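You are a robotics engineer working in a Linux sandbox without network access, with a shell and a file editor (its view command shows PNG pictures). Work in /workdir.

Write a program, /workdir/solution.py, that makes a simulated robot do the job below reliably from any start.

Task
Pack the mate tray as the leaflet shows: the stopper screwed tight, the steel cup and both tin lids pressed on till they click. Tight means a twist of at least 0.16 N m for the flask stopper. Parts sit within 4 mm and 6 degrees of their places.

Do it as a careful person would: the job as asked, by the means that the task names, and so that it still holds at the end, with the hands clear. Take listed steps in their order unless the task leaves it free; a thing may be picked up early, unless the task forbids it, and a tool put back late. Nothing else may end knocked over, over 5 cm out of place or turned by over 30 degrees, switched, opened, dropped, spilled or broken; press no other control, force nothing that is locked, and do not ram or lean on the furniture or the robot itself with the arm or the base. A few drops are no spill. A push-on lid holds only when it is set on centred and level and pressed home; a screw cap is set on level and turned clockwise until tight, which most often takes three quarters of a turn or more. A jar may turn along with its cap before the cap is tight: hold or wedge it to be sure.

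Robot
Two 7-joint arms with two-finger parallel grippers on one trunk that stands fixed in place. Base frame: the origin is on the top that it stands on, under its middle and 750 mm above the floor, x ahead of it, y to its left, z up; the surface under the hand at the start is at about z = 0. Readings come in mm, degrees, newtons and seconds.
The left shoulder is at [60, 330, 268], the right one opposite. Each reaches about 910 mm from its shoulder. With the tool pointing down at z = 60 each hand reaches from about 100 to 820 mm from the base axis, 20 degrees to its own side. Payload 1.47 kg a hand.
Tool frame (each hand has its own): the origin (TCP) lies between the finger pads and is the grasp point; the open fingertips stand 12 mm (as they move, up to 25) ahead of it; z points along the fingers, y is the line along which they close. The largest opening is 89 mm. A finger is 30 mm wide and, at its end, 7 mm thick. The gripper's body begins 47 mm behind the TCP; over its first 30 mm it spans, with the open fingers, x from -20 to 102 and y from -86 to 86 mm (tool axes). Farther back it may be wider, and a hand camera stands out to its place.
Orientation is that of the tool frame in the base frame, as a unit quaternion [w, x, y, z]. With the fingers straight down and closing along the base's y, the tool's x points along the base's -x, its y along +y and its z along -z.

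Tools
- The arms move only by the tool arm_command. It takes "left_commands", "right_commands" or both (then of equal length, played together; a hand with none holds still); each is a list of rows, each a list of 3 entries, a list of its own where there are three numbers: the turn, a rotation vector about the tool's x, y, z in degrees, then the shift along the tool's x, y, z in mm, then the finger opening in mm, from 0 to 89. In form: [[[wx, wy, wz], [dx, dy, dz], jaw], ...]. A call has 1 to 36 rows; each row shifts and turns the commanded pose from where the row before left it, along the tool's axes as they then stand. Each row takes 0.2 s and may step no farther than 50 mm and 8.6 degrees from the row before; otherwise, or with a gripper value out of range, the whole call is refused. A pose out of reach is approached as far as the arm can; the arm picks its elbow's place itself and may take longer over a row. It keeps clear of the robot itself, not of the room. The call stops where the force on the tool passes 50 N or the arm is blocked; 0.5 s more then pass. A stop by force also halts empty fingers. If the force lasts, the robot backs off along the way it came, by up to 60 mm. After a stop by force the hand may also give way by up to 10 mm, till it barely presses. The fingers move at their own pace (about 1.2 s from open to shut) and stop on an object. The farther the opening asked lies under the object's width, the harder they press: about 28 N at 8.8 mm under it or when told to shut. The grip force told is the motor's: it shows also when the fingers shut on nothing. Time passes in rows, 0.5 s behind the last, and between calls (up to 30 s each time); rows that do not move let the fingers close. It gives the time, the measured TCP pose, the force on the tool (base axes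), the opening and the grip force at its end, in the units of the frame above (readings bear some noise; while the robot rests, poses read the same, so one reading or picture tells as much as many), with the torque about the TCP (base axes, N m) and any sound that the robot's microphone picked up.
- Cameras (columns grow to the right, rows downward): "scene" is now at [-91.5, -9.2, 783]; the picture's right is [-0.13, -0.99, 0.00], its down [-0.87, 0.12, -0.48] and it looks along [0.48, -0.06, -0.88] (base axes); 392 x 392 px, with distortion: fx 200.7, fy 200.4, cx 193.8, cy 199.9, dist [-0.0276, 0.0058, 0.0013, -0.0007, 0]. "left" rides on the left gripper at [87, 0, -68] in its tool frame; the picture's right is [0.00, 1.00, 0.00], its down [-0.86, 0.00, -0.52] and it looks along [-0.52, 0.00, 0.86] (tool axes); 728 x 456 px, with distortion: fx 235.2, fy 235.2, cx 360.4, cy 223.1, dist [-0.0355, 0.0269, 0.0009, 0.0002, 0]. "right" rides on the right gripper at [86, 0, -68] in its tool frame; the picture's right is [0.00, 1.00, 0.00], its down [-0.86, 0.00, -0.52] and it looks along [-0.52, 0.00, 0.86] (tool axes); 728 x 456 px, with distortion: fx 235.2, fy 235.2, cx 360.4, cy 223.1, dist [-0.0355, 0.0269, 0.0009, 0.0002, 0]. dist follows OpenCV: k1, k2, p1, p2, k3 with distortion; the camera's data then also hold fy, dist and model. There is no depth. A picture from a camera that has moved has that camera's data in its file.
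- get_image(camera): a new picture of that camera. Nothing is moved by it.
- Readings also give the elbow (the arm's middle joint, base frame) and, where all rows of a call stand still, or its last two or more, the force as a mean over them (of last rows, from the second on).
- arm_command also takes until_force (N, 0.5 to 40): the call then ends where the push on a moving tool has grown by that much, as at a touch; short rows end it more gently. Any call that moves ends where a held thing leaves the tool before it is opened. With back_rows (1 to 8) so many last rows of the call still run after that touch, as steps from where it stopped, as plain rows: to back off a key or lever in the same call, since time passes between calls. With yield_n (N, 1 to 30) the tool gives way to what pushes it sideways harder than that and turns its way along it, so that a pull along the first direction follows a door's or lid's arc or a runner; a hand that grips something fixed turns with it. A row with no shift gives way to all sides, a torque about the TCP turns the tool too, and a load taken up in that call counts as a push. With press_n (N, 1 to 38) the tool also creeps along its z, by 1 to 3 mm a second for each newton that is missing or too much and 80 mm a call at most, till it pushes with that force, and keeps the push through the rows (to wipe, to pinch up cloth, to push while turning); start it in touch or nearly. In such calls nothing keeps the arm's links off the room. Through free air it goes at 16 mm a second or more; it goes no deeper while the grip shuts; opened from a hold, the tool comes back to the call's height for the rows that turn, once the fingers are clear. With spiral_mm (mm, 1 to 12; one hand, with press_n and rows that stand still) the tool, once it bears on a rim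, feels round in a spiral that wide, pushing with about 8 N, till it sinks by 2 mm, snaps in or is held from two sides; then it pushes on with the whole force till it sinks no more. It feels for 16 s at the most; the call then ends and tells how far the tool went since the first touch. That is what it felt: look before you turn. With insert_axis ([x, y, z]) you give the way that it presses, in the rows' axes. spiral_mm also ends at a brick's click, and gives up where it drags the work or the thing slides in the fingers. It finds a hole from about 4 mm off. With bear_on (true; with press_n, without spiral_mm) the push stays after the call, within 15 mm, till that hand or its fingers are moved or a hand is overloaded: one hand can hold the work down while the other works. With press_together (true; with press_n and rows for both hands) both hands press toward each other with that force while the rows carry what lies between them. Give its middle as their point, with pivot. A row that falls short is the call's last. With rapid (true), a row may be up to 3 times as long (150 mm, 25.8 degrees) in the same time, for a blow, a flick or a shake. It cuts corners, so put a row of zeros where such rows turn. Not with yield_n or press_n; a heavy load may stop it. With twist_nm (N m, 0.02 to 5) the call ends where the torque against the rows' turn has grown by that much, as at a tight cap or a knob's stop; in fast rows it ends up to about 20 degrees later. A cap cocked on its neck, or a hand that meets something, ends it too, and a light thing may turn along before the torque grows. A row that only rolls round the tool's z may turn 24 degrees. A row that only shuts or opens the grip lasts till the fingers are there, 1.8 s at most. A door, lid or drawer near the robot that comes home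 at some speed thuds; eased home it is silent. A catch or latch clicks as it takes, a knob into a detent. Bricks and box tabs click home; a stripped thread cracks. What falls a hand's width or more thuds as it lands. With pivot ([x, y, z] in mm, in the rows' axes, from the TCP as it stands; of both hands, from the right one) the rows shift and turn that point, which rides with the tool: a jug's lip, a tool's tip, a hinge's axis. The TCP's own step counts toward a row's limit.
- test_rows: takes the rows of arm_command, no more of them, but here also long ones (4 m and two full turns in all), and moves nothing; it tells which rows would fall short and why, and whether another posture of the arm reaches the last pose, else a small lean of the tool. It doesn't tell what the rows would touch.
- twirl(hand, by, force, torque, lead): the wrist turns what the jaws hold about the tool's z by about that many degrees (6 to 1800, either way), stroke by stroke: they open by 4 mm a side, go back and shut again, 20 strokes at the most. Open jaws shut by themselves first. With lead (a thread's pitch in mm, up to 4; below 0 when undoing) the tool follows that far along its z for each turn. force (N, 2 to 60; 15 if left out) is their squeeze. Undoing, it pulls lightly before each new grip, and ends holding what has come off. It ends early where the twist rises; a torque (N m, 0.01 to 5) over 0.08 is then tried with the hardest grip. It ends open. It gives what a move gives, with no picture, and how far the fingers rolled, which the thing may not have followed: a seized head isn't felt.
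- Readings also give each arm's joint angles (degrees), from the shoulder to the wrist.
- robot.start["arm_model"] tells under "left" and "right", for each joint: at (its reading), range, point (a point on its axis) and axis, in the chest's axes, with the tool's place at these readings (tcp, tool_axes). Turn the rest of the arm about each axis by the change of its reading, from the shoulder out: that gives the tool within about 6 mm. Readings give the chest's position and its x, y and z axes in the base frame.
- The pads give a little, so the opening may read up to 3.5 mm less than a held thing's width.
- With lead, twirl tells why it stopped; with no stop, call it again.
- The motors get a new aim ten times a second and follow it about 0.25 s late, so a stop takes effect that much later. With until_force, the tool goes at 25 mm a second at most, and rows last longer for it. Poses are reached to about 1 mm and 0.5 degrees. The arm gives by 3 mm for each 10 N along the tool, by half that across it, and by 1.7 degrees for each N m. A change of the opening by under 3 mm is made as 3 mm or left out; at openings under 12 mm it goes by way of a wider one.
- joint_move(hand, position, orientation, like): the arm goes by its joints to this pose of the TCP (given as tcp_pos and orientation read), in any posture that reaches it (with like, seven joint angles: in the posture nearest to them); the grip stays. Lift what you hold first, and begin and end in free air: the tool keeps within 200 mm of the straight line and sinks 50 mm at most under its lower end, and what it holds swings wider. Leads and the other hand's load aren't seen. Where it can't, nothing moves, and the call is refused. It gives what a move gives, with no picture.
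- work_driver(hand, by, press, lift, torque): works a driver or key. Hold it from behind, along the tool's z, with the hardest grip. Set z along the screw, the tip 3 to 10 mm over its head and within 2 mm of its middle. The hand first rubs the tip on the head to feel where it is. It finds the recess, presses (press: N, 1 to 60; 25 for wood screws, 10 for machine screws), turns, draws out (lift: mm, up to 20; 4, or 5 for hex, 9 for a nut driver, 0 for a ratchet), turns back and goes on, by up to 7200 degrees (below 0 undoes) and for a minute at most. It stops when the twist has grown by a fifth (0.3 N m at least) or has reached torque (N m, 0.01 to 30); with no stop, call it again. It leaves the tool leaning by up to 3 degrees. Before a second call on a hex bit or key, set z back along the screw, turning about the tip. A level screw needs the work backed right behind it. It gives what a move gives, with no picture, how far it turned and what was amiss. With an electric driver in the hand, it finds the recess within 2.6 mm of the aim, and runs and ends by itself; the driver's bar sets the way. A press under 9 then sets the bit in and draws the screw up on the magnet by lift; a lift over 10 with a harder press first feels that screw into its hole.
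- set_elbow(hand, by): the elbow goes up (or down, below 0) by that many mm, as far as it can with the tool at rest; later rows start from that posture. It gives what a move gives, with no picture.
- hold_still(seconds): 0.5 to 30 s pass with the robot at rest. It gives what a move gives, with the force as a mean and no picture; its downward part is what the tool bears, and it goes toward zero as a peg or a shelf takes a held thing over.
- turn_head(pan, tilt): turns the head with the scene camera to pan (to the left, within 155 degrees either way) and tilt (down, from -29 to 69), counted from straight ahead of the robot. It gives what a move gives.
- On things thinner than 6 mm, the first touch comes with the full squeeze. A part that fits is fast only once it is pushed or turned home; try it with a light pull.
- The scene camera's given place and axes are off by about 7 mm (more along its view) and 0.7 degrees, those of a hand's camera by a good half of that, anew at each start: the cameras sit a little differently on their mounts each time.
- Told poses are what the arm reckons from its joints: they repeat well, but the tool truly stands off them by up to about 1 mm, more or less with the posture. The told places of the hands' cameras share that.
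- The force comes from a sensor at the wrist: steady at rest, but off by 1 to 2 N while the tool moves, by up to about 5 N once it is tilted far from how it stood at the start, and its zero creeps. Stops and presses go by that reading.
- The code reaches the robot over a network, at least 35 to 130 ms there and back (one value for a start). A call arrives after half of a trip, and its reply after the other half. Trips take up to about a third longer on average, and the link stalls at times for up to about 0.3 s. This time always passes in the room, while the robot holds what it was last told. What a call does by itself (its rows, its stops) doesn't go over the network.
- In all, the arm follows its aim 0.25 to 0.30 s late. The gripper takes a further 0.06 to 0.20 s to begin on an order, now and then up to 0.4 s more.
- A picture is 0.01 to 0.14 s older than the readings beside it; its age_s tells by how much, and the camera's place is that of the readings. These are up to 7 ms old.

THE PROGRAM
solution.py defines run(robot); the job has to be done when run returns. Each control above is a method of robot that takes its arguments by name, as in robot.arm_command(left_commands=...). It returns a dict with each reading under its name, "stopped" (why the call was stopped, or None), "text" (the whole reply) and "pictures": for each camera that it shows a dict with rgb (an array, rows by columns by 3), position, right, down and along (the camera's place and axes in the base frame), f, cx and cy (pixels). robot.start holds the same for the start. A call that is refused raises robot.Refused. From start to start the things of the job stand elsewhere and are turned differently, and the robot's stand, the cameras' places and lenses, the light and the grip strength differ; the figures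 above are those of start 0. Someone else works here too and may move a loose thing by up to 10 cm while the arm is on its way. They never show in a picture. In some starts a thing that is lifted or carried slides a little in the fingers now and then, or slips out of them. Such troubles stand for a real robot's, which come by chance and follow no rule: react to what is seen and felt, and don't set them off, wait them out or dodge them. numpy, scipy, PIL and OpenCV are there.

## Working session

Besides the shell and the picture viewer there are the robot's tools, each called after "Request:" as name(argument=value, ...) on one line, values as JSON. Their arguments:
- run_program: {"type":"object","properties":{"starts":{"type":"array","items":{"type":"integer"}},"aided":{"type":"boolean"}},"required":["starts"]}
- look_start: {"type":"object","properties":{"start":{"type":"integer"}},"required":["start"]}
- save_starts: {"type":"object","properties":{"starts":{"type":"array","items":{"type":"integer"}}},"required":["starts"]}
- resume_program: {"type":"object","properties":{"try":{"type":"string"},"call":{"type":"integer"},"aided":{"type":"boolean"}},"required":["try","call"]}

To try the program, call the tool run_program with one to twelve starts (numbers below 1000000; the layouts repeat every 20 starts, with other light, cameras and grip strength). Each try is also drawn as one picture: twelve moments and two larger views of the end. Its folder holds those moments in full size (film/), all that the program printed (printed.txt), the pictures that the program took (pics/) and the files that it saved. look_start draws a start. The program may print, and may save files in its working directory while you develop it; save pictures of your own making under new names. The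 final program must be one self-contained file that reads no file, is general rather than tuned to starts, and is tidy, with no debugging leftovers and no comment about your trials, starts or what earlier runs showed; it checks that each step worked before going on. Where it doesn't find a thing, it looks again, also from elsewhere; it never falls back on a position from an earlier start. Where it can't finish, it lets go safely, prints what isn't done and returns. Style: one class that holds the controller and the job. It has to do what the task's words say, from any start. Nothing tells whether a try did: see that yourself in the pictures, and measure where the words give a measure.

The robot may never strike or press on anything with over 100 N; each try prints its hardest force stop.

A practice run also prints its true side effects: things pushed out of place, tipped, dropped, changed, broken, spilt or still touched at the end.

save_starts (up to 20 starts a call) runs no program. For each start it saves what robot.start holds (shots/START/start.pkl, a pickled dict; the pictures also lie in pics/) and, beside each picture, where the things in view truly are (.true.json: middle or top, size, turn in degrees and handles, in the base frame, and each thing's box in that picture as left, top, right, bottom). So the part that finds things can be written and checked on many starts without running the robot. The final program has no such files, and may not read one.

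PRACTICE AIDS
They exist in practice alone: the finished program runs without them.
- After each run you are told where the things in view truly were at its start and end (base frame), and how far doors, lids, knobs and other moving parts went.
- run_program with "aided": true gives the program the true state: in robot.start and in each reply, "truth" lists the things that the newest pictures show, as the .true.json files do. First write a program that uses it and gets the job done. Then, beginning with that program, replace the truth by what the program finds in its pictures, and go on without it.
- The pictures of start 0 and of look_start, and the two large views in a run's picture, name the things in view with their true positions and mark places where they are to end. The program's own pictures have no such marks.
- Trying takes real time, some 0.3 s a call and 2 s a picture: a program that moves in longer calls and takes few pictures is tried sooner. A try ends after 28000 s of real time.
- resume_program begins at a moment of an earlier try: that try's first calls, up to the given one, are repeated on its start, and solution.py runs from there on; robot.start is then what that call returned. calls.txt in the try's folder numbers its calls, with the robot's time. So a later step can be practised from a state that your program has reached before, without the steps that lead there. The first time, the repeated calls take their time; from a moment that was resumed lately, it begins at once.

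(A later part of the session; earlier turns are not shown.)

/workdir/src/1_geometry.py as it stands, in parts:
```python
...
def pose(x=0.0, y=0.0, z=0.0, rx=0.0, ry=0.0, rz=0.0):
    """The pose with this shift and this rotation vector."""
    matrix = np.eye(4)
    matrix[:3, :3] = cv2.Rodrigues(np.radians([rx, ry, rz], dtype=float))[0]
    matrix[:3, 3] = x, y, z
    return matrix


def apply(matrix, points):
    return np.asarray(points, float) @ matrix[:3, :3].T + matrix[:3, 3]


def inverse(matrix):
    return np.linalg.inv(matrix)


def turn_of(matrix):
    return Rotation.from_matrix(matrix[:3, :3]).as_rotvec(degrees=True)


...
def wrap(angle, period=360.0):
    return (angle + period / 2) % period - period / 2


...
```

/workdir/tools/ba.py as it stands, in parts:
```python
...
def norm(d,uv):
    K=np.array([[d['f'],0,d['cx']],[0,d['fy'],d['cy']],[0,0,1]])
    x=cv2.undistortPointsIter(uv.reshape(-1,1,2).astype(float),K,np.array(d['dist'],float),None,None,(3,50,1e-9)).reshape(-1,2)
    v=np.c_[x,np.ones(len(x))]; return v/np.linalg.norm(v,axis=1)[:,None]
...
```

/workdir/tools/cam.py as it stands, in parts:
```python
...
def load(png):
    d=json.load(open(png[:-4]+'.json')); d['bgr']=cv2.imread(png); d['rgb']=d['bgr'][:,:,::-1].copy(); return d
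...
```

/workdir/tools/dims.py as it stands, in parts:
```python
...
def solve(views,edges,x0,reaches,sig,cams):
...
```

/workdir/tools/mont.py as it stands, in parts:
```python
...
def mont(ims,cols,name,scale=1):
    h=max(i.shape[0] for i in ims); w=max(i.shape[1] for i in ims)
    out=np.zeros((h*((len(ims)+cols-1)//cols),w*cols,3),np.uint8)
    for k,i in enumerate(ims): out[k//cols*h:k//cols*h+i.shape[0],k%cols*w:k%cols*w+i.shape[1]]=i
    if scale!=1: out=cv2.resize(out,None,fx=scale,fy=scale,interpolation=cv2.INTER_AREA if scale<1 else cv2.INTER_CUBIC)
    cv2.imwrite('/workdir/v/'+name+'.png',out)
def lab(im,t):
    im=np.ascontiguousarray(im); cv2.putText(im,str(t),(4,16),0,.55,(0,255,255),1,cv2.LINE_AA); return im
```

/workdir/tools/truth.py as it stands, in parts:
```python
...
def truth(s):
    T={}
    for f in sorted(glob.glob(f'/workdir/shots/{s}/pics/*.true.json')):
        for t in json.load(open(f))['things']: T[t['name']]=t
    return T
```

```bash
cd /workdir && cat tools/dev.py tools/dev2.py tools/truth.py tools/mont.py tools/colstat.py
```

```text
import numpy as np, os, sys, json, pickle
from scipy.spatial.transform import Rotation as Rot
def q2R(q): return Rot.from_quat([q[1],q[2],q[3],q[0]]).as_matrix()
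DOWN=np.array([[-1.,0,0],[0,1,0],[0,0,-1]])
def Rz(a): return Rot.from_euler('z',a,degrees=True).as_matrix()
def Ry(a): return Rot.from_euler('y',a,degrees=True).as_matrix()
class C:
    def __init__(s,robot):
        s.r=robot; s.last=robot.start; s.shots=[]
    def pose(s,h): return np.array(s.last[h+'_tcp_pos'],float), q2R(s.last[h+'_orientation'])
    def rows(s,h,p,R,jaw=89,step=40):
        p0,R0=s.pose(h); p=np.array(p,float)
        w=Rot.from_matrix(R0.T@R).as_rotvec(degrees=True)
        n=int(max(1,np.ceil(np.linalg.norm(p-p0)/step),np.ceil(np.linalg.norm(w)/8)))
        rows=[];Rc=R0
        for i in range(n):
            rows.append([list(w/n),list(Rc.T@(p-p0)/n),jaw]); Rc=Rc@Rot.from_rotvec(w/n,degrees=True).as_matrix()
        return rows
    def go(s,h,p,R,jaw=89,step=40,**kw):
        rows=s.rows(h,p,R,jaw,step)
        for i in range(0,len(rows),36):
            s.last=s.r.arm_command(**{h+'_commands':rows[i:i+36]},**kw)
        e=s.pose(h)[0]-p
        if np.linalg.norm(e)>4 or s.last['stopped']: print(h,'err',np.round(e,1),s.last['stopped'], s.last['time_s'])
    def snap(s,h,tag=''):
        s.last=s.r.hold_still(seconds=0.5)
        r=s.r.get_image(camera=h); d=dict(r['pictures'][h]); d['tag']=tag; d['hand']=h
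        d['tcp']=s.pose(h); d['joints']=s.last[h+'_joint angles']; d['opening']=s.last[h+'_opening']; d['truth']=r.get('truth')
        s.shots.append(d); return d
    def cam(s,h,c,R,tag='',jaw=89):
        s.go(h,np.array(c)-R@np.array([86.5,0,-68]),R,jaw)
        return s.snap(h,tag)
    def save(s): pickle.dump(s.shots,open('shots.pkl','wb'))
from dev import *
class K(C):
    def __init__(s,robot):
        super().__init__(robot); s.model=robot.start['arm_model']; s.chest=np.array(robot.start['chest position'])
        s.T={t['name']:t for t in robot.start.get('truth',[])}
    def fk(s,h,q):
        m=s.model[h]; R=np.eye(3); t=s.chest.copy(); P=[];A=[]
        for i in range(7):
            p=np.array(m['point'][i]); a=np.array(m['axis'][i]); a=a/np.linalg.norm(a)
            P.append(R@p+t); A.append(R@a)
            r=Rot.from_rotvec(a*(q[i]-m['at'][i]),degrees=True).as_matrix()
            t=t+R@(p-r@p); R=R@r
        return R@np.array(m['tcp'])+t, R@np.array(m['tool_axes']).T, np.array(P),np.array(A)
    def ik(s,h,p,R):
        sg=1 if h=='right' else -1
        d=np.degrees(np.arctan2(p[1]+330*sg,p[0]-60)); yaw=np.degrees(np.arctan2(-R[0,1],R[1,1]))
        q=np.array([sg*d,0,0,110,0,70,-165+sg*(d-yaw)],float); k=[0,1,3,4,5,6]
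        for it in range(60):
            x,Rx,P,A=s.fk(h,q); e=np.r_[p-x,200*Rot.from_matrix(R@Rx.T).as_rotvec()]
            if np.linalg.norm(e)<0.05: break
            J=np.vstack([np.cross(A,x-P).T,200*A.T])[:,k]
            dq=np.degrees(np.linalg.solve(J.T@J+20*np.eye(6),J.T@e)); q[k]+=dq*min(1,20/abs(dq).max())
        q[6]=(q[6]+180)%360-180
        return q,np.linalg.norm(e)
    def jm(s,h,p,R):
        p=np.array(p,float); q,e=s.ik(h,p,R); x=Rot.from_matrix(R).as_quat(); t0=s.last['time_s']
        try: s.last=s.r.joint_move(hand=h,position=list(p),orientation=[x[3],x[0],x[1],x[2]],like=list(q))
        except s.r.Refused as ex: print('REFUSED',h,p,np.round(q),ex); return False
        print('jm',h,p,'e%.1f'%e,np.round(q),np.round(s.last[h+'_joint angles']-q),np.round(s.pose(h)[0]-p,1),'dt %.1f'%(s.last['time_s']-t0),s.last['stopped']); return True
    def jaw(s,h,w):
        s.last=s.r.arm_command(**{h+'_commands':[[[0,0,0],[0,0,0],w]]}); print('jaw',w,s.last[h+'_opening'],s.last[h+'_gripper_force'])
    def now(s,n):
        for t in s.last.get('truth',[]): s.T[t['name']]=t
        return np.array(s.T[n]['centre'],float),s.T[n]['yaw']
    def snap(s,h,tag=''):
        d=super().snap(h,tag)
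        for t in d['truth'] or []: s.T[t['name']]=t
        o='left' if h=='right' else 'right'; d['other']=s.pose(o); d['other_opening']=s.last[o+'_opening']; return d
import json,glob
def truth(s):
    T={}
    for f in sorted(glob.glob(f'/workdir/shots/{s}/pics/*.true.json')):
        for t in json.load(open(f))['things']: T[t['name']]=t
    return T
import cv2,numpy as np
def mont(ims,cols,name,scale=1):
    h=max(i.shape[0] for i in ims); w=max(i.shape[1] for i in ims)
    out=np.zeros((h*((len(ims)+cols-1)//cols),w*cols,3),np.uint8)
    for k,i in enumerate(ims): out[k//cols*h:k//cols*h+i.shape[0],k%cols*w:k%cols*w+i.shape[1]]=i
    if scale!=1: out=cv2.resize(out,None,fx=scale,fy=scale,interpolation=cv2.INTER_AREA if scale<1 else cv2.INTER_CUBIC)
    cv2.imwrite('/workdir/v/'+name+'.png',out)
def lab(im,t):
    im=np.ascontiguousarray(im); cv2.putText(im,str(t),(4,16),0,.55,(0,255,255),1,cv2.LINE_AA); return im
import sys,pickle; sys.path.insert(0,'/workdir/tools')
for f in ('1_geometry','2_things'): exec(open(f'/workdir/src/{f}.py').read())
from truth import truth
NAMES={'mate tray':'tray','small gourd':'gourd','small yerba tin':'yerba tin','small sugar tin':'sugar tin','small flask':'flask','steel straw':'straw','straw brush':'brush','yerba tin lid':'yerba lid','sugar tin lid':'sugar lid','flask stopper':'stopper','steel cup':'cup','drilled block':'block','divider stand':'stand','cracker box':'carton'}
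def poses(things):
    out={}
    for t in things:
        T=pose(*t['centre'][:2],t['foot_top_z'][0],0,0,t['yaw']); n=NAMES.get(t['name'],t['name'])
        out[n]=T@pose(0,1) if n=='straw' else T
    return out
def mk(d):
    T=np.eye(4); R=np.c_[d['right'],d['down'],d['along']]; U,_,V=np.linalg.svd(R); T[:3,:3]=U@V; T[:3,3]=d['position']
    return Record(cam=T@pose(0,0,-2),lens=(d['f'],d['fy'],d['cx'],d['cy'],*d['dist']),image=cv2.GaussianBlur(d['rgb'].astype(np.float32),(0,0),.7))
if __name__=='__main__':
  D={}; tabs=[]
  for s in range(20):
    st=pickle.load(open(f'shots/{s}/start.pkl','rb')); P=poses(truth(s).values())
    for h in ('left','right'):
        v=mk(st['pictures'][h]); eye=v.cam[:3,3]; tool=v.cam@inverse(pose(86.5,0,-68)@np.array([[0,-.86,-.52,0],[1,0,0,0],[0,-.52,.86,0],[0,0,0,1]]))
        def get(W,n=None):
            uv=project(v.lens,v.cam,W); ok=(uv[:,0]>3)&(uv[:,0]<724)&(uv[:,1]>3)&(uv[:,1]<400)
            ok&=~hidden_by(gripper_solids(89)[:-1],apply(inverse(tool),eye),apply(inverse(tool),W),3)
            for m,T in P.items(): ok&=~hidden_by(SHAPES[m].solids,apply(inverse(T),eye),apply(inverse(T),W),-.7 if m==n or n=='leaflet' else 2) if not(n=='leaflet' and m==n) else True
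            return sample(v.image,uv[None])[0][ok]
        g=grid(range(150,560,15),range(-500,500,15),0); t=get(g); tab=np.median(t,0); tabs.append(tab)
        f=lambda c:np.log((c+6)/(tab+6))
        D.setdefault('table',[]).append(f(t))
        for n,T in P.items():
            for col,pts in SHAPES[n].spots: D.setdefault(col+' '+n,[]).append(f(get(apply(T,pts),n)))
  print(np.percentile(tabs,[0,50,100],axis=0))
  for k in sorted(D):
    a=np.vstack(D[k]); x=np.c_[a[:,0]-a[:,1],a[:,2]-a[:,1],a.mean(1)]
    q=np.percentile(x,[10,30,50,70,90],axis=0); print('%-20s %4d'%(k,len(x)),' | '.join(' '.join('%5.2f'%v for v in q[:,i]) for i in range(3)))
```

View /workdir/start0/pics/000_scene.png

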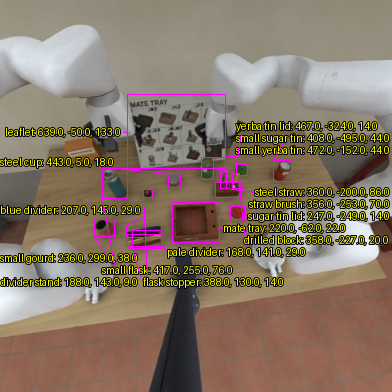

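View /workdir/start0/pics/000_left.png

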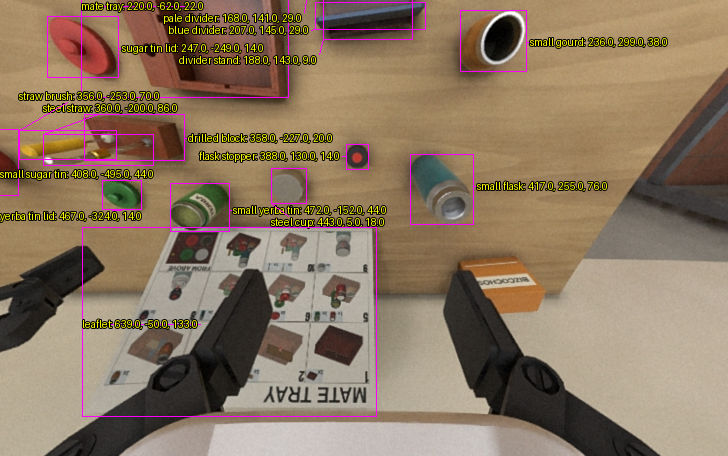

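```bash
cd /workdir && cat tools/dims.py | head -120; python -c "
import pickle
st=pickle.load(open('shots/0/start.pkl','rb'))
for k,v in st.items():
    if k=='pictures': print({c:{kk:(vv if kk!='rgb' else vv.shape) for kk,vv in d.items()} for c,d in v.items()})
    elif k!='text': print(k,v)
"; ls v | head -80
```

```text
# dev: tray calibration with free tray dimensions, then free-radius fits of the round parts
import sys,pickle; sys.path.insert(0,'/workdir/tools')
exec(open('/workdir/src/1_geometry.py').read())
from mont import *
def mk(d):
    T=np.eye(4); R=np.c_[d['right'],d['down'],d['along']]; U,_,V=np.linalg.svd(R); T[:3,:3]=U@V; T[:3,3]=d['position']
    return Record(told=T,lens=(d['f'],d['fy'],d['cx'],d['cy'],*d['dist']),image=cv2.GaussianBlur(d['rgb'].astype(np.float32),(0,0),.7),d=d,hand=d['hand'])
def match(v,cam,E,reach):
    uv=project(v.lens,cam,E[:,:3]); t=project(v.lens,cam,E[:,:3]+E[:,3:]*.5)-uv; t/=np.linalg.norm(t,axis=1)[:,None]+1e-9; n=t[:,::-1]*[-1,1]
    s=np.arange(-reach,reach+.01,.25); P=uv[:,None]+s[None,:,None]*n[:,None]
    st=sum(sample(v.image,P+k*t[:,None]) for k in (-1,0,1))/3
    g=np.linalg.norm(st[:,4:]-st[:,:-4],axis=2); s=s[2:-2]; k=g.argmax(1)
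    ok=(k>0)&(k<len(s)-1)&(g.max(1)>6)&(uv[:,1]<395)&(uv[:,1]>5)&(uv[:,0]>5)&(uv[:,0]<722)&(st.max(2).min(1)>45*0+0)
    dark=(st.max(2).min(1)<62)&(uv[:,1]>255)
    w=np.maximum(g-.7*g.max(1)[:,None],0); off=(w*s).sum(1)/(w.sum(1)+1e-9)
    return uv+off[:,None]*n,n,ok&~dark
def solve(views,edges,x0,reaches,sig,cams):
    x=np.array(x0,float)
    for reach in reaches:
        M=[match(v,cams(v,x),edges(v,x),reach) for v in views]; xx=x.copy()
        cnt=[len(m[0]) for m in M]
        def res(x):
            out=[]
            for v,(uv,n,ok) in zip(views,M):
                E=edges(v,x); out.append((((project(v.lens,cams(v,x),E[:,:3])-uv)*n).sum(1))[ok])
            return np.r_[np.concatenate(out),(x-x0)/np.array(sig)*.3]
        r=least_squares(res,x,loss='cauchy',f_scale=max(.25,reach/8)); x=r.x
    print('   n',len(r.fun),'med',np.round(np.median(abs(r.fun)),2)); return x
def L(a,b,n):
    a,b=np.array(a,float),np.array(b,float); return np.c_[a+np.outer((np.arange(n)+.5)/n,b-a),np.tile((b-a)/np.linalg.norm(b-a),(n,1))]
def F(x0,x1,y0,y1,z): return np.vstack([L((x0,y0,z),(x1,y0,z),40),L((x1,y0,z),(x1,y1,z),40),L((x1,y1,z),(x0,y1,z),40),L((x0,y1,z),(x0,y0,z),40)])
def RG(r,z,x=0,y=0,n=60):
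    a=np.linspace(0,2*np.pi,n,endpoint=False); return np.c_[x+r*np.cos(a),y+r*np.sin(a),z+0*a,-np.sin(a),np.cos(a),0*a]
def tf(T,E): return np.c_[apply(T,E[:,:3]),E[:,3:]@T[:3,:3].T]
def calib(V,tray,free=True):
    def edges(v,x):
        return tf(pose(x[0],x[1],0,0,0,x[2]),np.vstack([F(-x[9],x[9],-x[10],x[10],44),F(x[11]-x[12],x[11]+x[12],-x[12],x[12],44),RG(x[15],44,x[13],x[14],24),RG(x[15],44,x[13],-x[14],24)]))
    x=solve(V,edges,[*tray,0,0,0,0,0,0,88,72,-16,62,73,32,7],(9,6,4,3,2,2),[9]*3+[5]*3+[1]*3+[2 if free else 1e-3]*7,lambda v,x:v.told@pose(*x[3:9]))
    print(np.round(x,2)); return x[3:9]
if __name__=='__main__':
    A=[mk(d) for d in pickle.load(open('runs/004_start0/shots.pkl','rb'))]; B=[mk(d) for d in pickle.load(open('runs/006_start0/shots.pkl','rb'))]
    t=(220,-62,-94); mount={}
    calib(A[:9],t); calib(B[:4],t); calib(B[4:8],t); mount['right']=calib(A[:9]+B[:4],t); calib(B[:4],t,False); mount['left']=calib(B[4:8],t,False)
    pickle.dump(mount,open('runs/mount0.pkl','wb'))
stopped None
time_s 0.0
left_tcp_pos [367.6, 135.6, 347.2]
left_orientation [-0.001, -0.001, 1.0, 0.0]
left_ft_force [0.0, 0.0, 0.0]
left_ft_torque [0.0, 0.0, 0.0]
left_opening 88.9
left_gripper_force 0.2
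left_joint angles [61.2, -24.3, -22.7, 118.8, -9.1, 83.9, -138.6]
left_elbow [41.1, 407.0, 555.1]
right_tcp_pos [428.3, -175.6, 250.4]
right_orientation [0.0, -0.001, 1.0, 0.0]
right_ft_force [0.0, 0.0, 0.0]
right_ft_torque [0.0, 0.0, 0.0]
right_opening 88.9
right_gripper_force 0.1
right_joint angles [82.5, -24.9, -52.2, 127.3, -20.8, 69.8, -139.6]
right_elbow [88.9, -428.9, 546.9]
chest position [-0.1, -0.0, 268.0]
chest axes [[1.0, 0.0004, 0.0], [-0.0004, 1.0, 0.0], [0.0, 0.0, 1.0]]
head pan, tilt [-7.6, 61.3]
{'scene': {'position': array([-91.5,  -9.2, 783. ]), 'right': array([-0.1318, -0.9913,  0.    ]), 'down': array([-0.8691,  0.1155, -0.481 ]), 'along': array([ 0.4768, -0.0634, -0.8767]), 'f': 200.7, 'cx': 193.8, 'cy': 199.9, 'fy': 200.4, 'dist': array([-0.0276,  0.0058,  0.0013, -0.0007,  0.    ]), 'model': 'radial', 'age_s': 0.048, 'rgb': (392, 392, 3)}, 'right': {'position': array([ 341.2, -176.4,  318.2]), 'right': array([-8.0e-04,  1.0e+00, -1.1e-03]), 'down': array([0.8549, 0.0013, 0.5189]), 'along': array([ 5.189e-01, -5.000e-04, -8.549e-01]), 'f': 235.2, 'cx': 360.4, 'cy': 223.1, 'fy': 235.2, 'dist': array([-0.0355,  0.0269,  0.0009,  0.0002,  0.    ]), 'model': 'radial', 'age_s': 0.041, 'rgb': (456, 728, 3)}, 'left': {'position': array([281.6, 134.9, 415.1]), 'right': array([-2.1e-03,  1.0e+00, -8.0e-04]), 'down': array([0.8557, 0.0022, 0.5174]), 'along': array([ 5.174e-01,  4.000e-04, -8.557e-01]), 'f': 235.2, 'cx': 360.4, 'cy': 223.1, 'fy': 235.2, 'dist': array([-0.0355,  0.0269,  0.0009,  0.0002,  0.    ]), 'model': 'radial', 'age_s': 0.032, 'rgb': (456, 728, 3)}}
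arm_model {'left': {'at': [61.23, -24.31, -22.71, 118.85, -9.15, 83.93, -138.56], 'range': [[-175.0, 175.0], [-116.0, 118.0], [-175.0, 175.0], [-3.0, 181.0], [-175.0, 175.0], [-95.0, 178.0], [-175.0, 175.0]], 'point': [[60.0, 330.0, 0.0], [60.0, 330.0, 0.0], [1.9, 435.7, 267.1], [41.0, 406.8, 287.0], [310.9, 185.7, 326.4], [310.9, 185.7, 326.4], [367.9, 135.5, 229.3]], 'axis': [[0.0, 0.0, -1.0], [0.8765, 0.4814, 0.0], [0.1981, -0.3608, -0.9114], [0.6393, 0.7524, -0.1589], [-0.7464, 0.6568, 0.1071], [0.6605, 0.7508, -0.0008], [0.0016, -0.0003, 1.0]], 'slides': [False, False, False, False, False, False, False], 'tcp': [367.6, 135.6, 79.5], 'tool_axes': [[-1.0, -0.0018, 0.0016], [-0.0018, 1.0, 0.0003], [-0.0016, 0.0003, -1.0]]}, 'right': {'at': [82.45, -24.91, -52.2, 127.33, -20.79, 69.83, -139.58], 'range': [[-175.0, 175.0], [-116.0, 118.0], [-175.0, 175.0], [-3.0, 181.0], [-175.0, 175.0], [-95.0, 178.0], [-175.0, 175.0]], 'point': [[60.0, -330.0, 0.0], [60.0, -330.0, 0.0], [43.8, -452.3, 265.8], [88.7, -428.8, 279.3], [370.3, -225.0, 229.3], [370.3, -225.0, 229.3], [428.1, -175.7, 132.3]], 'axis': [[0.0, 0.0, 1.0], [-0.9913, 0.1314, 0.0], [-0.0553, -0.4175, 0.907], [-0.5135, 0.7909, 0.3328], [0.7144, 0.6089, -0.3448], [-0.6488, 0.761, -0.0004], [0.0002, -0.0003, -1.0]], 'slides': [False, False, False, False, False, False, False], 'tcp': [428.2, -175.8, -17.5], 'tool_axes': [[-1.0, -0.0005, -0.0002], [-0.0005, 1.0, -0.0003], [0.0002, -0.0003, -1.0]]}}
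a.png
b.png
l003.png
l006.png
l008.png
l010.png
l012.png
scenes.png
```

```bash
cd /workdir && df -h . | tail -1; nproc; free -g | head -2; cat runs/006_start0/calls.txt | head -12 | cut -c1-200; python - <<'E'
import sys; sys.path.insert(0,'tools')
from truth import truth
import pickle,numpy as np
for t in truth(0).values(): print(t)
for s in range(20):
    T=truth(s); st=pickle.load(open(f'shots/{s}/start.pkl','rb'))
    print(s,len(T),T['mate tray']['centre'],T['mate tray']['yaw'],T['mate tray']['foot_top_z'],st['chest position'],st['arm_model']['left']['point'][0],st['left_tcp_pos'],st['right_tcp_pos'])
E
```

```text
/dev/vda        252G  1.7G   80G   3% /
2
               total        used        free      shared  buff/cache   available
Mem:               3           0           3           0           0           3
1 2.2 s joint_move
2 4.0 s joint_move
3 5.1 s hold_still
4 5.1 s get_image
5 7.3 s joint_move
6 8.4 s hold_still
7 8.5 s get_image
8 10.6 s joint_move
9 11.6 s hold_still
10 11.7 s get_image
11 14.1 s joint_move
12 15.2 s hold_still
{'name': 'mate tray', 'centre': [220.0, -62.0, 22.0], 'size': [176.0, 144.0, 44.0], 'yaw': -94.0, 'tilt': 0, 'foot_top_z': [0.0, 44.0], 'box': [172, 202, 219, 242]}
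{'name': 'pale divider', 'centre': [168.0, 141.0, 29.0], 'size': [132.0, 4.0, 46.0], 'yaw': -84.0, 'tilt': 0, 'foot_top_z': [6.0, 52.0], 'box': [127, 234, 163, 246]}
{'name': 'blue divider', 'centre': [207.0, 145.0, 29.0], 'size': [132.0, 4.0, 46.0], 'yaw': -84.0, 'tilt': 0, 'foot_top_z': [6.0, 52.0], 'box': [126, 225, 161, 237]}
{'name': 'small gourd', 'centre': [236.0, 299.0, 38.0], 'size': [58.0, 58.0, 76.0], 'yaw': 117.0, 'tilt': 0, 'foot_top_z': [0.0, 76.0], 'box': [94, 219, 114, 236]}
{'name': 'small yerba tin', 'centre': [472.0, -152.0, 44.0], 'size': [57.0, 57.0, 88.0], 'yaw': 26.0, 'tilt': 0, 'foot_top_z': [0.0, 88.0], 'box': [201, 157, 213, 179]}
{'name': 'small sugar tin', 'centre': [408.0, -495.0, 44.0], 'size': [57.0, 57.0, 88.0], 'yaw': -64.0, 'tilt': 0, 'foot_top_z': [0.0, 88.0], 'box': [273, 160, 291, 181]}
{'name': 'small flask', 'centre': [417.0, 255.0, 76.0], 'size': [58.0, 58.0, 152.0], 'yaw': 68.0, 'tilt': 0, 'foot_top_z': [0.0, 152.0], 'box': [102, 168, 127, 198]}
{'name': 'steel straw', 'centre': [360.0, -200.0, 86.0], 'size': [12.0, 14.0, 159.0], 'yaw': -95.0, 'tilt': 0, 'foot_top_z': [6.0, 165.0], 'box': [220, 170, 226, 188]}
{'name': 'straw brush', 'centre': [356.0, -253.0, 70.0], 'size': [13.0, 13.0, 128.0], 'yaw': -95.0, 'tilt': 0, 'foot_top_z': [6.0, 134.0], 'box': [232, 173, 239, 188]}
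{'name': 'yerba tin lid', 'centre': [467.0, -324.0, 14.0], 'size': [57.0, 57.0, 27.0], 'yaw': -89.0, 'tilt': 0, 'foot_top_z': [0.0, 27.0], 'box': [236, 164, 247, 175]}
{'name': 'sugar tin lid', 'centre': [247.0, -249.0, 14.0], 'size': [57.0, 57.0, 27.0], 'yaw': -30.0, 'tilt': 0, 'foot_top_z': [0.0, 27.0], 'box': [230, 206, 244, 219]}
{'name': 'flask stopper', 'centre': [388.0, 130.0, 14.0], 'size': [38.0, 38.0, 28.0], 'yaw': 39.0, 'tilt': 0, 'foot_top_z': [0.0, 28.0], 'box': [143, 189, 152, 197]}
{'name': 'steel cup', 'centre': [443.0, 5.0, 18.0], 'size': [55.0, 55.0, 35.0], 'yaw': -22.0, 'tilt': 0, 'foot_top_z': [0.0, 35.0], 'box': [168, 173, 180, 187]}
{'name': 'drilled block', 'centre': [358.0, -227.0, 20.0], 'size': [100.0, 50.0, 40.0], 'yaw': -95.0, 'tilt': 0, 'foot_top_z': [0.0, 40.0], 'box': [215, 182, 240, 197]}
{'name': 'leaflet', 'centre': [639.0, -50.0, 133.0], 'size': [420.0, 193.0, 265.0], 'yaw': -90.0, 'tilt': 0, 'foot_top_z': [0.0, 265.0], 'box': [127, 94, 225, 168]}
{'name': 'divider stand', 'centre': [188.0, 143.0, 9.0], 'size': [110.0, 68.0, 17.0], 'yaw': -84.0, 'tilt': 0, 'foot_top_z': [0.0, 17.0], 'box': [132, 230, 161, 248]}
0 16 [220.0, -62.0, 22.0] -94.0 [0.0, 44.0] [-0.1, -0.0, 268.0] [60.0, 330.0, 0.0] [367.6, 135.6, 347.2] [428.3, -175.6, 250.4]
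1 16 [292.0, -85.0, 22.0] 175.0 [0.0, 44.0] [-0.0, 0.1, 268.0] [60.0, 330.0, 0.0] [418.2, 198.0, 275.5] [451.0, -104.0, 281.3]
2 16 [348.0, -82.0, 22.0] -91.0 [0.0, 44.0] [0.1, -0.2, 268.0] [60.0, 330.0, 0.0] [424.9, 182.8, 276.2] [419.8, -194.8, 289.1]
3 16 [274.0, -239.0, 22.0] 168.0 [0.0, 44.0] [0.0, -0.1, 267.9] [60.0, 330.0, 0.0] [376.4, 108.6, 317.4] [428.0, -177.4, 302.0]
4 16 [331.0, 52.0, 22.0] -94.0 [0.0, 44.0] [-0.2, 0.1, 268.1] [60.0, 330.0, 0.0] [467.1, 473.0, 282.5] [499.1, -22.6, 345.7]
5 16 [286.0, -5.0, 22.0] -83.0 [0.0, 44.0] [-0.0, 0.1, 268.1] [60.0, 330.0, 0.0] [402.7, 354.1, 306.8] [558.2, -53.7, 263.9]
6 15 [317.0, -234.0, 22.0] -96.0 [0.0, 44.0] [0.0, 0.1, 268.0] [60.0, 330.0, 0.0] [499.0, -12.3, 253.3] [438.3, -493.7, 253.9]
7 16 [246.0, -171.0, 22.0] 29.0 [0.0, 44.0] [0.1, -0.1, 268.0] [60.0, 330.0, 0.0] [463.0, -0.3, 279.3] [432.4, -387.4, 293.6]
8 16 [412.0, 178.0, 22.0] -96.0 [0.0, 44.0] [-0.1, 0.0, 268.0] [60.0, 330.0, 0.0] [357.4, 396.8, 332.4] [461.9, -28.4, 341.5]
9 16 [271.0, -276.0, 22.0] 2.0 [0.0, 44.0] [0.0, 0.0, 268.0] [60.0, 330.0, 0.0] [460.1, -49.1, 228.6] [185.6, -710.3, 286.3]
10 16 [339.0, -163.0, 22.0] -92.0 [0.0, 44.0] [-0.0, 0.0, 268.0] [60.0, 330.0, 0.0] [440.0, 142.8, 265.1] [391.6, -246.1, 308.4]
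11 16 [235.0, -101.0, 22.0] 90.0 [0.0, 44.0] [0.0, -0.2, 267.9] [60.0, 330.0, 0.0] [438.0, 338.5, 262.3] [433.8, -330.6, 262.1]
12 16 [367.0, 24.0, 22.0] 10.0 [0.0, 44.0] [-0.1, 0.2, 267.9] [60.0, 330.0, 0.0] [414.3, 445.5, 292.7] [462.7, 8.0, 346.5]
13 16 [338.0, -82.0, 22.0] -87.0 [0.0, 44.0] [-0.1, 0.1, 268.0] [60.0, 330.0, 0.0] [370.8, 127.8, 342.9] [434.2, -160.4, 271.1]
14 16 [432.0, 118.0, 22.0] 89.0 [0.0, 44.0] [-0.1, 0.0, 268.1] [60.0, 330.0, 0.0] [430.1, 316.1, 251.4] [385.3, -71.0, 283.2]
15 16 [353.0, 16.0, 22.0] -72.0 [0.0, 44.0] [-0.1, -0.0, 268.1] [60.0, 330.0, 0.0] [386.7, 368.4, 281.8] [462.1, -23.3, 340.6]
16 16 [297.0, 11.0, 22.0] 99.0 [0.0, 44.0] [0.1, -0.2, 267.9] [60.0, 330.0, 0.0] [438.7, 304.7, 270.3] [383.0, -83.0, 305.2]
17 16 [239.0, -189.0, 22.0] -25.0 [0.0, 44.0] [-0.1, 0.0, 268.0] [60.0, 330.0, 0.0] [387.7, 55.8, 319.2] [450.8, -471.3, 281.8]
18 16 [179.0, -59.0, 22.0] 85.0 [0.0, 44.0] [0.1, -0.1, 268.0] [60.0, 330.0, 0.0] [374.0, 116.7, 307.7] [344.9, -185.7, 356.9]
19 16 [349.0, -53.0, 22.0] 78.0 [0.0, 44.0] [0.0, 0.0, 268.2] [60.0, 330.0, 0.0] [365.3, 285.2, 338.5] [388.2, -53.8, 290.3]
```

```bash
cd /workdir && cat > src/3_arms.py <<'E'


# ---------------------------------------------------------------- the arms

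DOWN = pose(ry=180)
OTHER = {"left": "right", "right": "left"}


def pose_from(position, axes):
    matrix = pose(*position)
    left, _, right = np.linalg.svd(np.transpose(axes))
    matrix[:3, :3] = left @ right
    return matrix


def arm_of(start, hand):
    model = start["arm_model"][hand]
    chest = pose_from(start["chest position"], start["chest axes"])
    axes = np.array(model["axis"])
    return Record(chest=chest, tool=pose_from(model["tcp"], model["tool_axes"]),
                  points=np.array(model["point"]), axes=axes / np.linalg.norm(axes, axis=1)[:, None],
                  at=np.array(model["at"]), base=apply(chest, model["point"][0]) * (1, 1, 0),
                  side=1 if hand == "right" else -1)


def posture(arm, angles):
    """The tool's pose, and the joints' points and axes, at these joint angles."""
    carried, points, axes = arm.chest, [], []
    for point, axis, change in zip(arm.points, arm.axes, angles - arm.at):
        points.append(apply(carried, point))
        axes.append(carried[:3, :3] @ axis)
        turn = pose(0, 0, 0, *(axis * change))
        turn[:3, 3] = point - turn[:3, :3] @ point
        carried = carried @ turn
    return carried @ arm.tool, np.array(points), np.array(axes)


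def bearing_of(arm, target):
    """The direction from the arm's base to a pose."""
    x, y, _ = target[:3, 3] - arm.base
    return np.degrees(np.arctan2(y, x))


def around(arm, bearing, radius, height, turn=180.0):
    """A downward tool pose around the arm's base; a turn of 180 has the camera outward."""
    return pose(*arm.base, rz=bearing) @ pose(radius, 0, height, rz=turn) @ DOWN


def angles_for(arm, target):
    """The joint angles that reach a pose with the elbow up, or None."""
    bearing, free = bearing_of(arm, target), [0, 1, 3, 4, 5, 6]
    yaw = np.degrees(np.arctan2(-target[0, 1], target[1, 1]))
    angles = np.array([arm.side * bearing, 0, 0, 110, 0, 70, arm.side * (bearing - yaw) - 165])
    for _ in range(25):
        tool, points, axes = posture(arm, angles)
        error = np.r_[target[:3, 3] - tool[:3, 3], 200 * np.radians(turn_of(target @ inverse(tool)))]
        if np.linalg.norm(error) < 0.2:
            angles[6] = wrap(angles[6])
            low, high = (-165, -105, -1, 42, -100, -80, -160), (165, 105, 1, 174, 100, 168, 160)
            return angles if np.all((angles > low) & (angles < high)) else None
        slope = np.vstack([np.cross(axes, tool[:3, 3] - points).T, 200 * axes.T])[:, free]
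        step = np.degrees(np.linalg.solve(slope.T @ slope + 20 * np.eye(6), slope.T @ error))
        angles[free] += step * min(1, 25 / np.abs(step).max())
    return None


def links_of(arm, angles):
    """Points along the middle of the upper arm, the forearm and the wrist."""
    points = posture(arm, angles)[1]
    return np.vstack([np.linspace(points[a], points[b], 6) for a, b in ((1, 3), (3, 4), (4, 6))])


def rows_between(start, goal, jaw, step, turn_step=8.0):
    """The rows that carry the tool straight from one pose to another."""
    turn, shift = turn_of(inverse(start) @ goal), goal[:3, 3] - start[:3, 3]
    count = int(np.ceil(max(np.linalg.norm(shift) / step, np.linalg.norm(turn) / turn_step, 1)))
    return [[(turn / count).tolist(),
             ((start @ pose(0, 0, 0, *(turn * index / count)))[:3, :3].T @ shift / count).tolist(), jaw]
            for index in range(count)]


def raised(matrix, by):
    return pose(z=by) @ matrix


def at_height(matrix, height):
    return raised(matrix, height - matrix[2, 3])
E
cat > tools/build.py <<'E'
import sys,glob
files=sorted(glob.glob('/workdir/src/[0-9]*.py'))
code=''.join(open(f).read() for f in files)
if len(sys.argv)>1: code+='\n\n'+open('/workdir/dev/'+sys.argv[1]+'.py').read()
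open('/workdir/solution.py','w').write(code); print(len(code.splitlines()),'lines')
E
mkdir -p dev; cat > dev/survey0.py <<'E'
import pickle
def run(robot):
    now=dict(robot.start); arms={h:arm_of(robot.start,h) for h in OTHER}; out=[]
    def tool(h):
        w,x,y,z=now[h+'_orientation']; T=pose(*now[h+'_tcp_pos']); T[:3,:3]=Rotation.from_quat([x,y,z,w]).as_matrix(); return T
    def jm(h,T):
        q=angles_for(arms[h],T); x,y,z,w=Rotation.from_matrix(T[:3,:3]).as_quat(); t=now['time_s']
        try: now.update(robot.joint_move(hand=h,position=T[:3,3].tolist(),orientation=[w,x,y,z],like=q.tolist()))
        except robot.Refused as e: print('REFUSED',e)
        print(h,np.round(q),np.round(now[h+'_joint angles']-q),'dt %.1f'%(now['time_s']-t),now['stopped'])
    def snap(h):
        now.update(robot.hold_still(seconds=0.5)); r=robot.get_image(camera=h)
        out.append(dict(pic=r['pictures'][h],now={k:v for k,v in now.items() if k not in('pictures','text')},hand=h,truth=r.get('truth')))
        return r
    now.update(robot.arm_command(**{h+'_commands':[[[0,0,0],[0,0,-(335-now[h+'_tcp_pos'][2])/4],89]]*4 for h in OTHER}))
    a=arms['left']; jm('left',around(a,25,400,335,100)); jm('left',around(a,70,380,335))
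    for h in ('right','left'):
        a=arms[h]
        for b in (-70,-25,20,55): 
            jm(h,around(a,a.side*b,430,335)); r=snap(h)
        jm(h,around(a,a.side*-70,380,335))
    print(r.keys()); print(r['text'])
    snap('scene')
    pickle.dump(out,open('survey.pkl','wb'))
E
python tools/build.py survey0
```

```text
404 lines
```

Request:
run_program(starts=[9,6])

```text
start 9: the program ran to its end; ended at 41 s after 31 calls; force stops 0; side effects: none; picture: runs/007_start9/film.png
truly, at the start (base frame, mm): mate tray middle [271.0, -276.0, 22.0], turned 2.0 degrees; pale divider middle [75.0, -115.0, 29.0], turned -124.0 degrees; blue divider middle [108.0, -137.0, 29.0], turned -124.0 degrees; small gourd middle [289.0, 1.0, 38.0], turned -48.0 degrees; small yerba tin middle [420.0, -322.0, 44.0], turned 21.0 degrees; small sugar tin middle [245.0, -478.0, 44.0], turned -14.0 degrees; small flask middle [331.0, -129.0, 76.0], turned 129.0 degrees; steel straw middle [371.0, -449.0, 86.0], turned -121.0 degrees; straw brush middle [345.0, -496.0, 70.0], turned -121.0 degrees; yerba tin lid middle [54.0, -648.0, 14.0], turned 116.0 degrees; sugar tin lid middle [14.0, -445.0, 14.0], turned -70.0 degrees; flask stopper middle [412.0, -237.0, 14.0], turned 126.0 degrees; steel cup middle [487.0, -2.0, 18.0], turned 82.0 degrees; leaflet middle [588.0, -276.0, 133.0], turned -91.0 degrees; cracker box middle [605.0, 180.0, 53.0], turned -83.0 degrees; drilled block middle [358.0, -473.0, 20.0], turned -121.0 degrees
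truly, at the end (base frame, mm): mate tray middle [271.0, -276.0, 22.0], turned 2.0 degrees; pale divider middle [75.0, -115.0, 29.0], turned -124.0 degrees; blue divider middle [108.0, -137.0, 29.0], turned -124.0 degrees; small gourd middle [289.0, 1.0, 38.0], turned -48.0 degrees; small yerba tin middle [420.0, -322.0, 44.0], turned 21.0 degrees; small sugar tin middle [245.0, -478.0, 44.0], turned -14.0 degrees; small flask middle [331.0, -129.0, 76.0], turned 129.0 degrees; steel straw middle [371.0, -449.0, 86.0], turned -121.0 degrees; straw brush middle [345.0, -496.0, 70.0], turned -121.0 degrees; yerba tin lid middle [54.0, -648.0, 14.0], turned 116.0 degrees; sugar tin lid middle [14.0, -445.0, 14.0], turned -70.0 degrees; flask stopper middle [412.0, -237.0, 14.0], turned 126.0 degrees; steel cup middle [487.0, -2.0, 18.0], turned 82.0 degrees; drilled block middle [358.0, -473.0, 20.0], turned -121.0 degrees
left [-25. -15.   0. 115.  -0.  80. -80.] [ 0.  0.  0. -0. -0.  0.  0.] dt 2.7 None
left [-70. -19.   0. 119.  -0.  80.  -0.] [ 0. -0. -0.  0. -0. -0.  0.] dt 3.1 None
right [-70. -10.   0. 110.   0.  80.   0.] [ 3.  0. -3. -0. -1.  0.  1.] dt 2.9 None
right [-25. -10.   0. 110.   0.  80.   0.] [-1.  0.  1. -0.  0.  0. -0.] dt 1.7 None
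right [ 20. -10.   0. 110.   0.  80.   0.] [-0. -0.  0.  0. -0. -0.  0.] dt 2.5 None
right [ 55. -10.   0. 110.   0.  80.   0.] [-1.  0.  1. -0.  0.  0. -0.] dt 1.6 None
right [-70. -19.   0. 119.   0.  80.   0.] [ 1.  0. -1. -0. -0.  0. -0.] dt 4.0 None
left [-70. -10.   0. 110.  -0.  80.  -0.] [ 1.  0. -1. -0. -0.  0.  0.] dt 0.9 None
left [-25. -10.   0. 110.  -0.  80.  -0.] [-1. -0.  1.  0.  0.  0. -0.] dt 2.4 None
left [ 20. -10.   0. 110.  -0.  80.  -0.] [ 1. -0. -1.  0. -0. -0. -0.] dt 1.7 None
left [ 55. -10.   0. 110.  -0.  80.  -0.] [-4. -0.  3.  0.  0.  0. -0.] dt 2.3 None
left [-70. -19.   0. 119.  -0.  80.  -0.] [-1. -0.  1.  0.  0. -0. -0.] dt 4.0 None
dict_keys(['stopped', 'text', 'taken', 'pictures'])
taken

start 6: the program ran to its end; ended at 43 s after 31 calls; force stops 0; side effects: none; picture: runs/007_start6/film.png
truly, at the start (base frame, mm): mate tray middle [317.0, -234.0, 22.0], turned -96.0 degrees; pale divider middle [88.0, 35.0, 29.0], turned -103.0 degrees; blue divider middle [128.0, 26.0, 29.0], turned -103.0 degrees; small gourd middle [388.0, 159.0, 38.0], turned 50.0 degrees; small yerba tin middle [461.0, -503.0, 44.0], turned -93.0 degrees; small sugar tin middle [261.0, -388.0, 44.0], turned 90.0 degrees; small flask middle [260.0, -83.0, 76.0], turned -150.0 degrees; steel straw middle [405.0, -376.0, 86.0], turned -72.0 degrees; straw brush middle [423.0, -428.0, 70.0], turned -72.0 degrees; yerba tin lid middle [323.0, -556.0, 14.0], turned 146.0 degrees; flask stopper middle [162.0, -182.0, 14.0], turned -128.0 degrees; steel cup middle [350.0, 33.0, 18.0], turned 58.0 degrees; leaflet middle [583.0, -137.0, 133.0], turned -91.0 degrees; drilled block middle [414.0, -402.0, 20.0], turned -72.0 degrees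; cracker box middle [605.0, 330.0, 53.0], turned -83.0 degrees
truly, at the end (base frame, mm): mate tray middle [317.0, -234.0, 22.0], turned -96.0 degrees; pale divider middle [88.0, 35.0, 29.0], turned -103.0 degrees; blue divider middle [128.0, 26.0, 29.0], turned -103.0 degrees; small gourd middle [388.0, 159.0, 38.0], turned 50.0 degrees; small yerba tin middle [461.0, -503.0, 44.0], turned -93.0 degrees; small sugar tin middle [261.0, -388.0, 44.0], turned 90.0 degrees; small flask middle [260.0, -83.0, 76.0], turned -150.0 degrees; steel straw middle [405.0, -376.0, 86.0], turned -72.0 degrees; straw brush middle [423.0, -428.0, 70.0], turned -72.0 degrees; yerba tin lid middle [323.0, -556.0, 14.0], turned 146.0 degrees; sugar tin lid middle [210.0, -486.0, 14.0], turned -172.0 degrees; flask stopper middle [162.0, -182.0, 14.0], turned -128.0 degrees; steel cup middle [350.0, 33.0, 18.0], turned 58.0 degrees
left [-25. -15.   0. 115.   0.  80. -80.] [ 3.  0. -2. -0. -1.  0.  1.] dt 2.8 None
left [-70. -19.   0. 119.   0.  80.   0.] [-1.  0.  1. -0.  0.  0. -0.] dt 2.3 None
right [-70. -10.   0. 110.  -0.  80.  -0.] [-0.  0.  0. -0. -0.  0.  0.] dt 3.7 None
right [-25. -10.   0. 110.  -0.  80.  -0.] [-1.  0.  0. -0.  0.  0. -0.] dt 2.6 None
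right [ 20. -10.   0. 110.  -0.  80.  -0.] [-0. -0.  0.  0.  0.  0. -0.] dt 1.8 None
right [ 55. -10.   0. 110.  -0.  80.  -0.] [-2. -0.  2.  0.  0.  0. -0.] dt 2.3 None
right [-70. -19.   0. 119.  -0.  80.  -0.] [-1.  0.  1. -0.  0.  0.  0.] dt 3.3 None
left [-70. -10.   0. 110.   0.  80.   0.] [-0.  0.  0. -0. -0.  0. -0.] dt 1.8 None
left [-25. -10.   0. 110.   0.  80.   0.] [-0.  0.  0. -0. -0.  0.  0.] dt 2.5 None
left [ 20. -10.   0. 110.   0.  80.   0.] [-1.  0.  0. -0. -0.  0. -0.] dt 1.8 None
left [ 55. -10.   0. 110.   0.  80.   0.] [-4.  0.  4. -0.  1.  0. -1.] dt 2.3 None
left [-70. -19.   0. 119.   0.  80.   0.] [ 1.  0. -1.  0. -0. -0.  0.] dt 4.1 None
dict_keys(['stopped', 'text', 'taken', 'pictures'])
taken
```

```bash
cd /workdir; ls runs
```

```text
002_start1
003_start0
004_start0
005_start9
006_start0
007_start6
007_start9
mount0.pkl
```

```bash
cd /workdir && python - <<'E'
import sys,pickle; sys.path.insert(0,'tools')
from mont import *
o=pickle.load(open('runs/007_start9/survey.pkl','rb'))
mont([lab(d['pic']['rgb'][...,::-1].copy(),i) for i,d in enumerate(o[:8])],2,'a')
E
ls -la --time-style=full-iso runs/007_start*/survey.pkl
```

```text
-rw-r--r-- 1 agent agent 8442006 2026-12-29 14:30:46.831778567 +0000 runs/007_start6/survey.pkl
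-rw-r--r-- 1 agent agent 8442006 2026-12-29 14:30:45.911778528 +0000 runs/007_start9/survey.pkl
```

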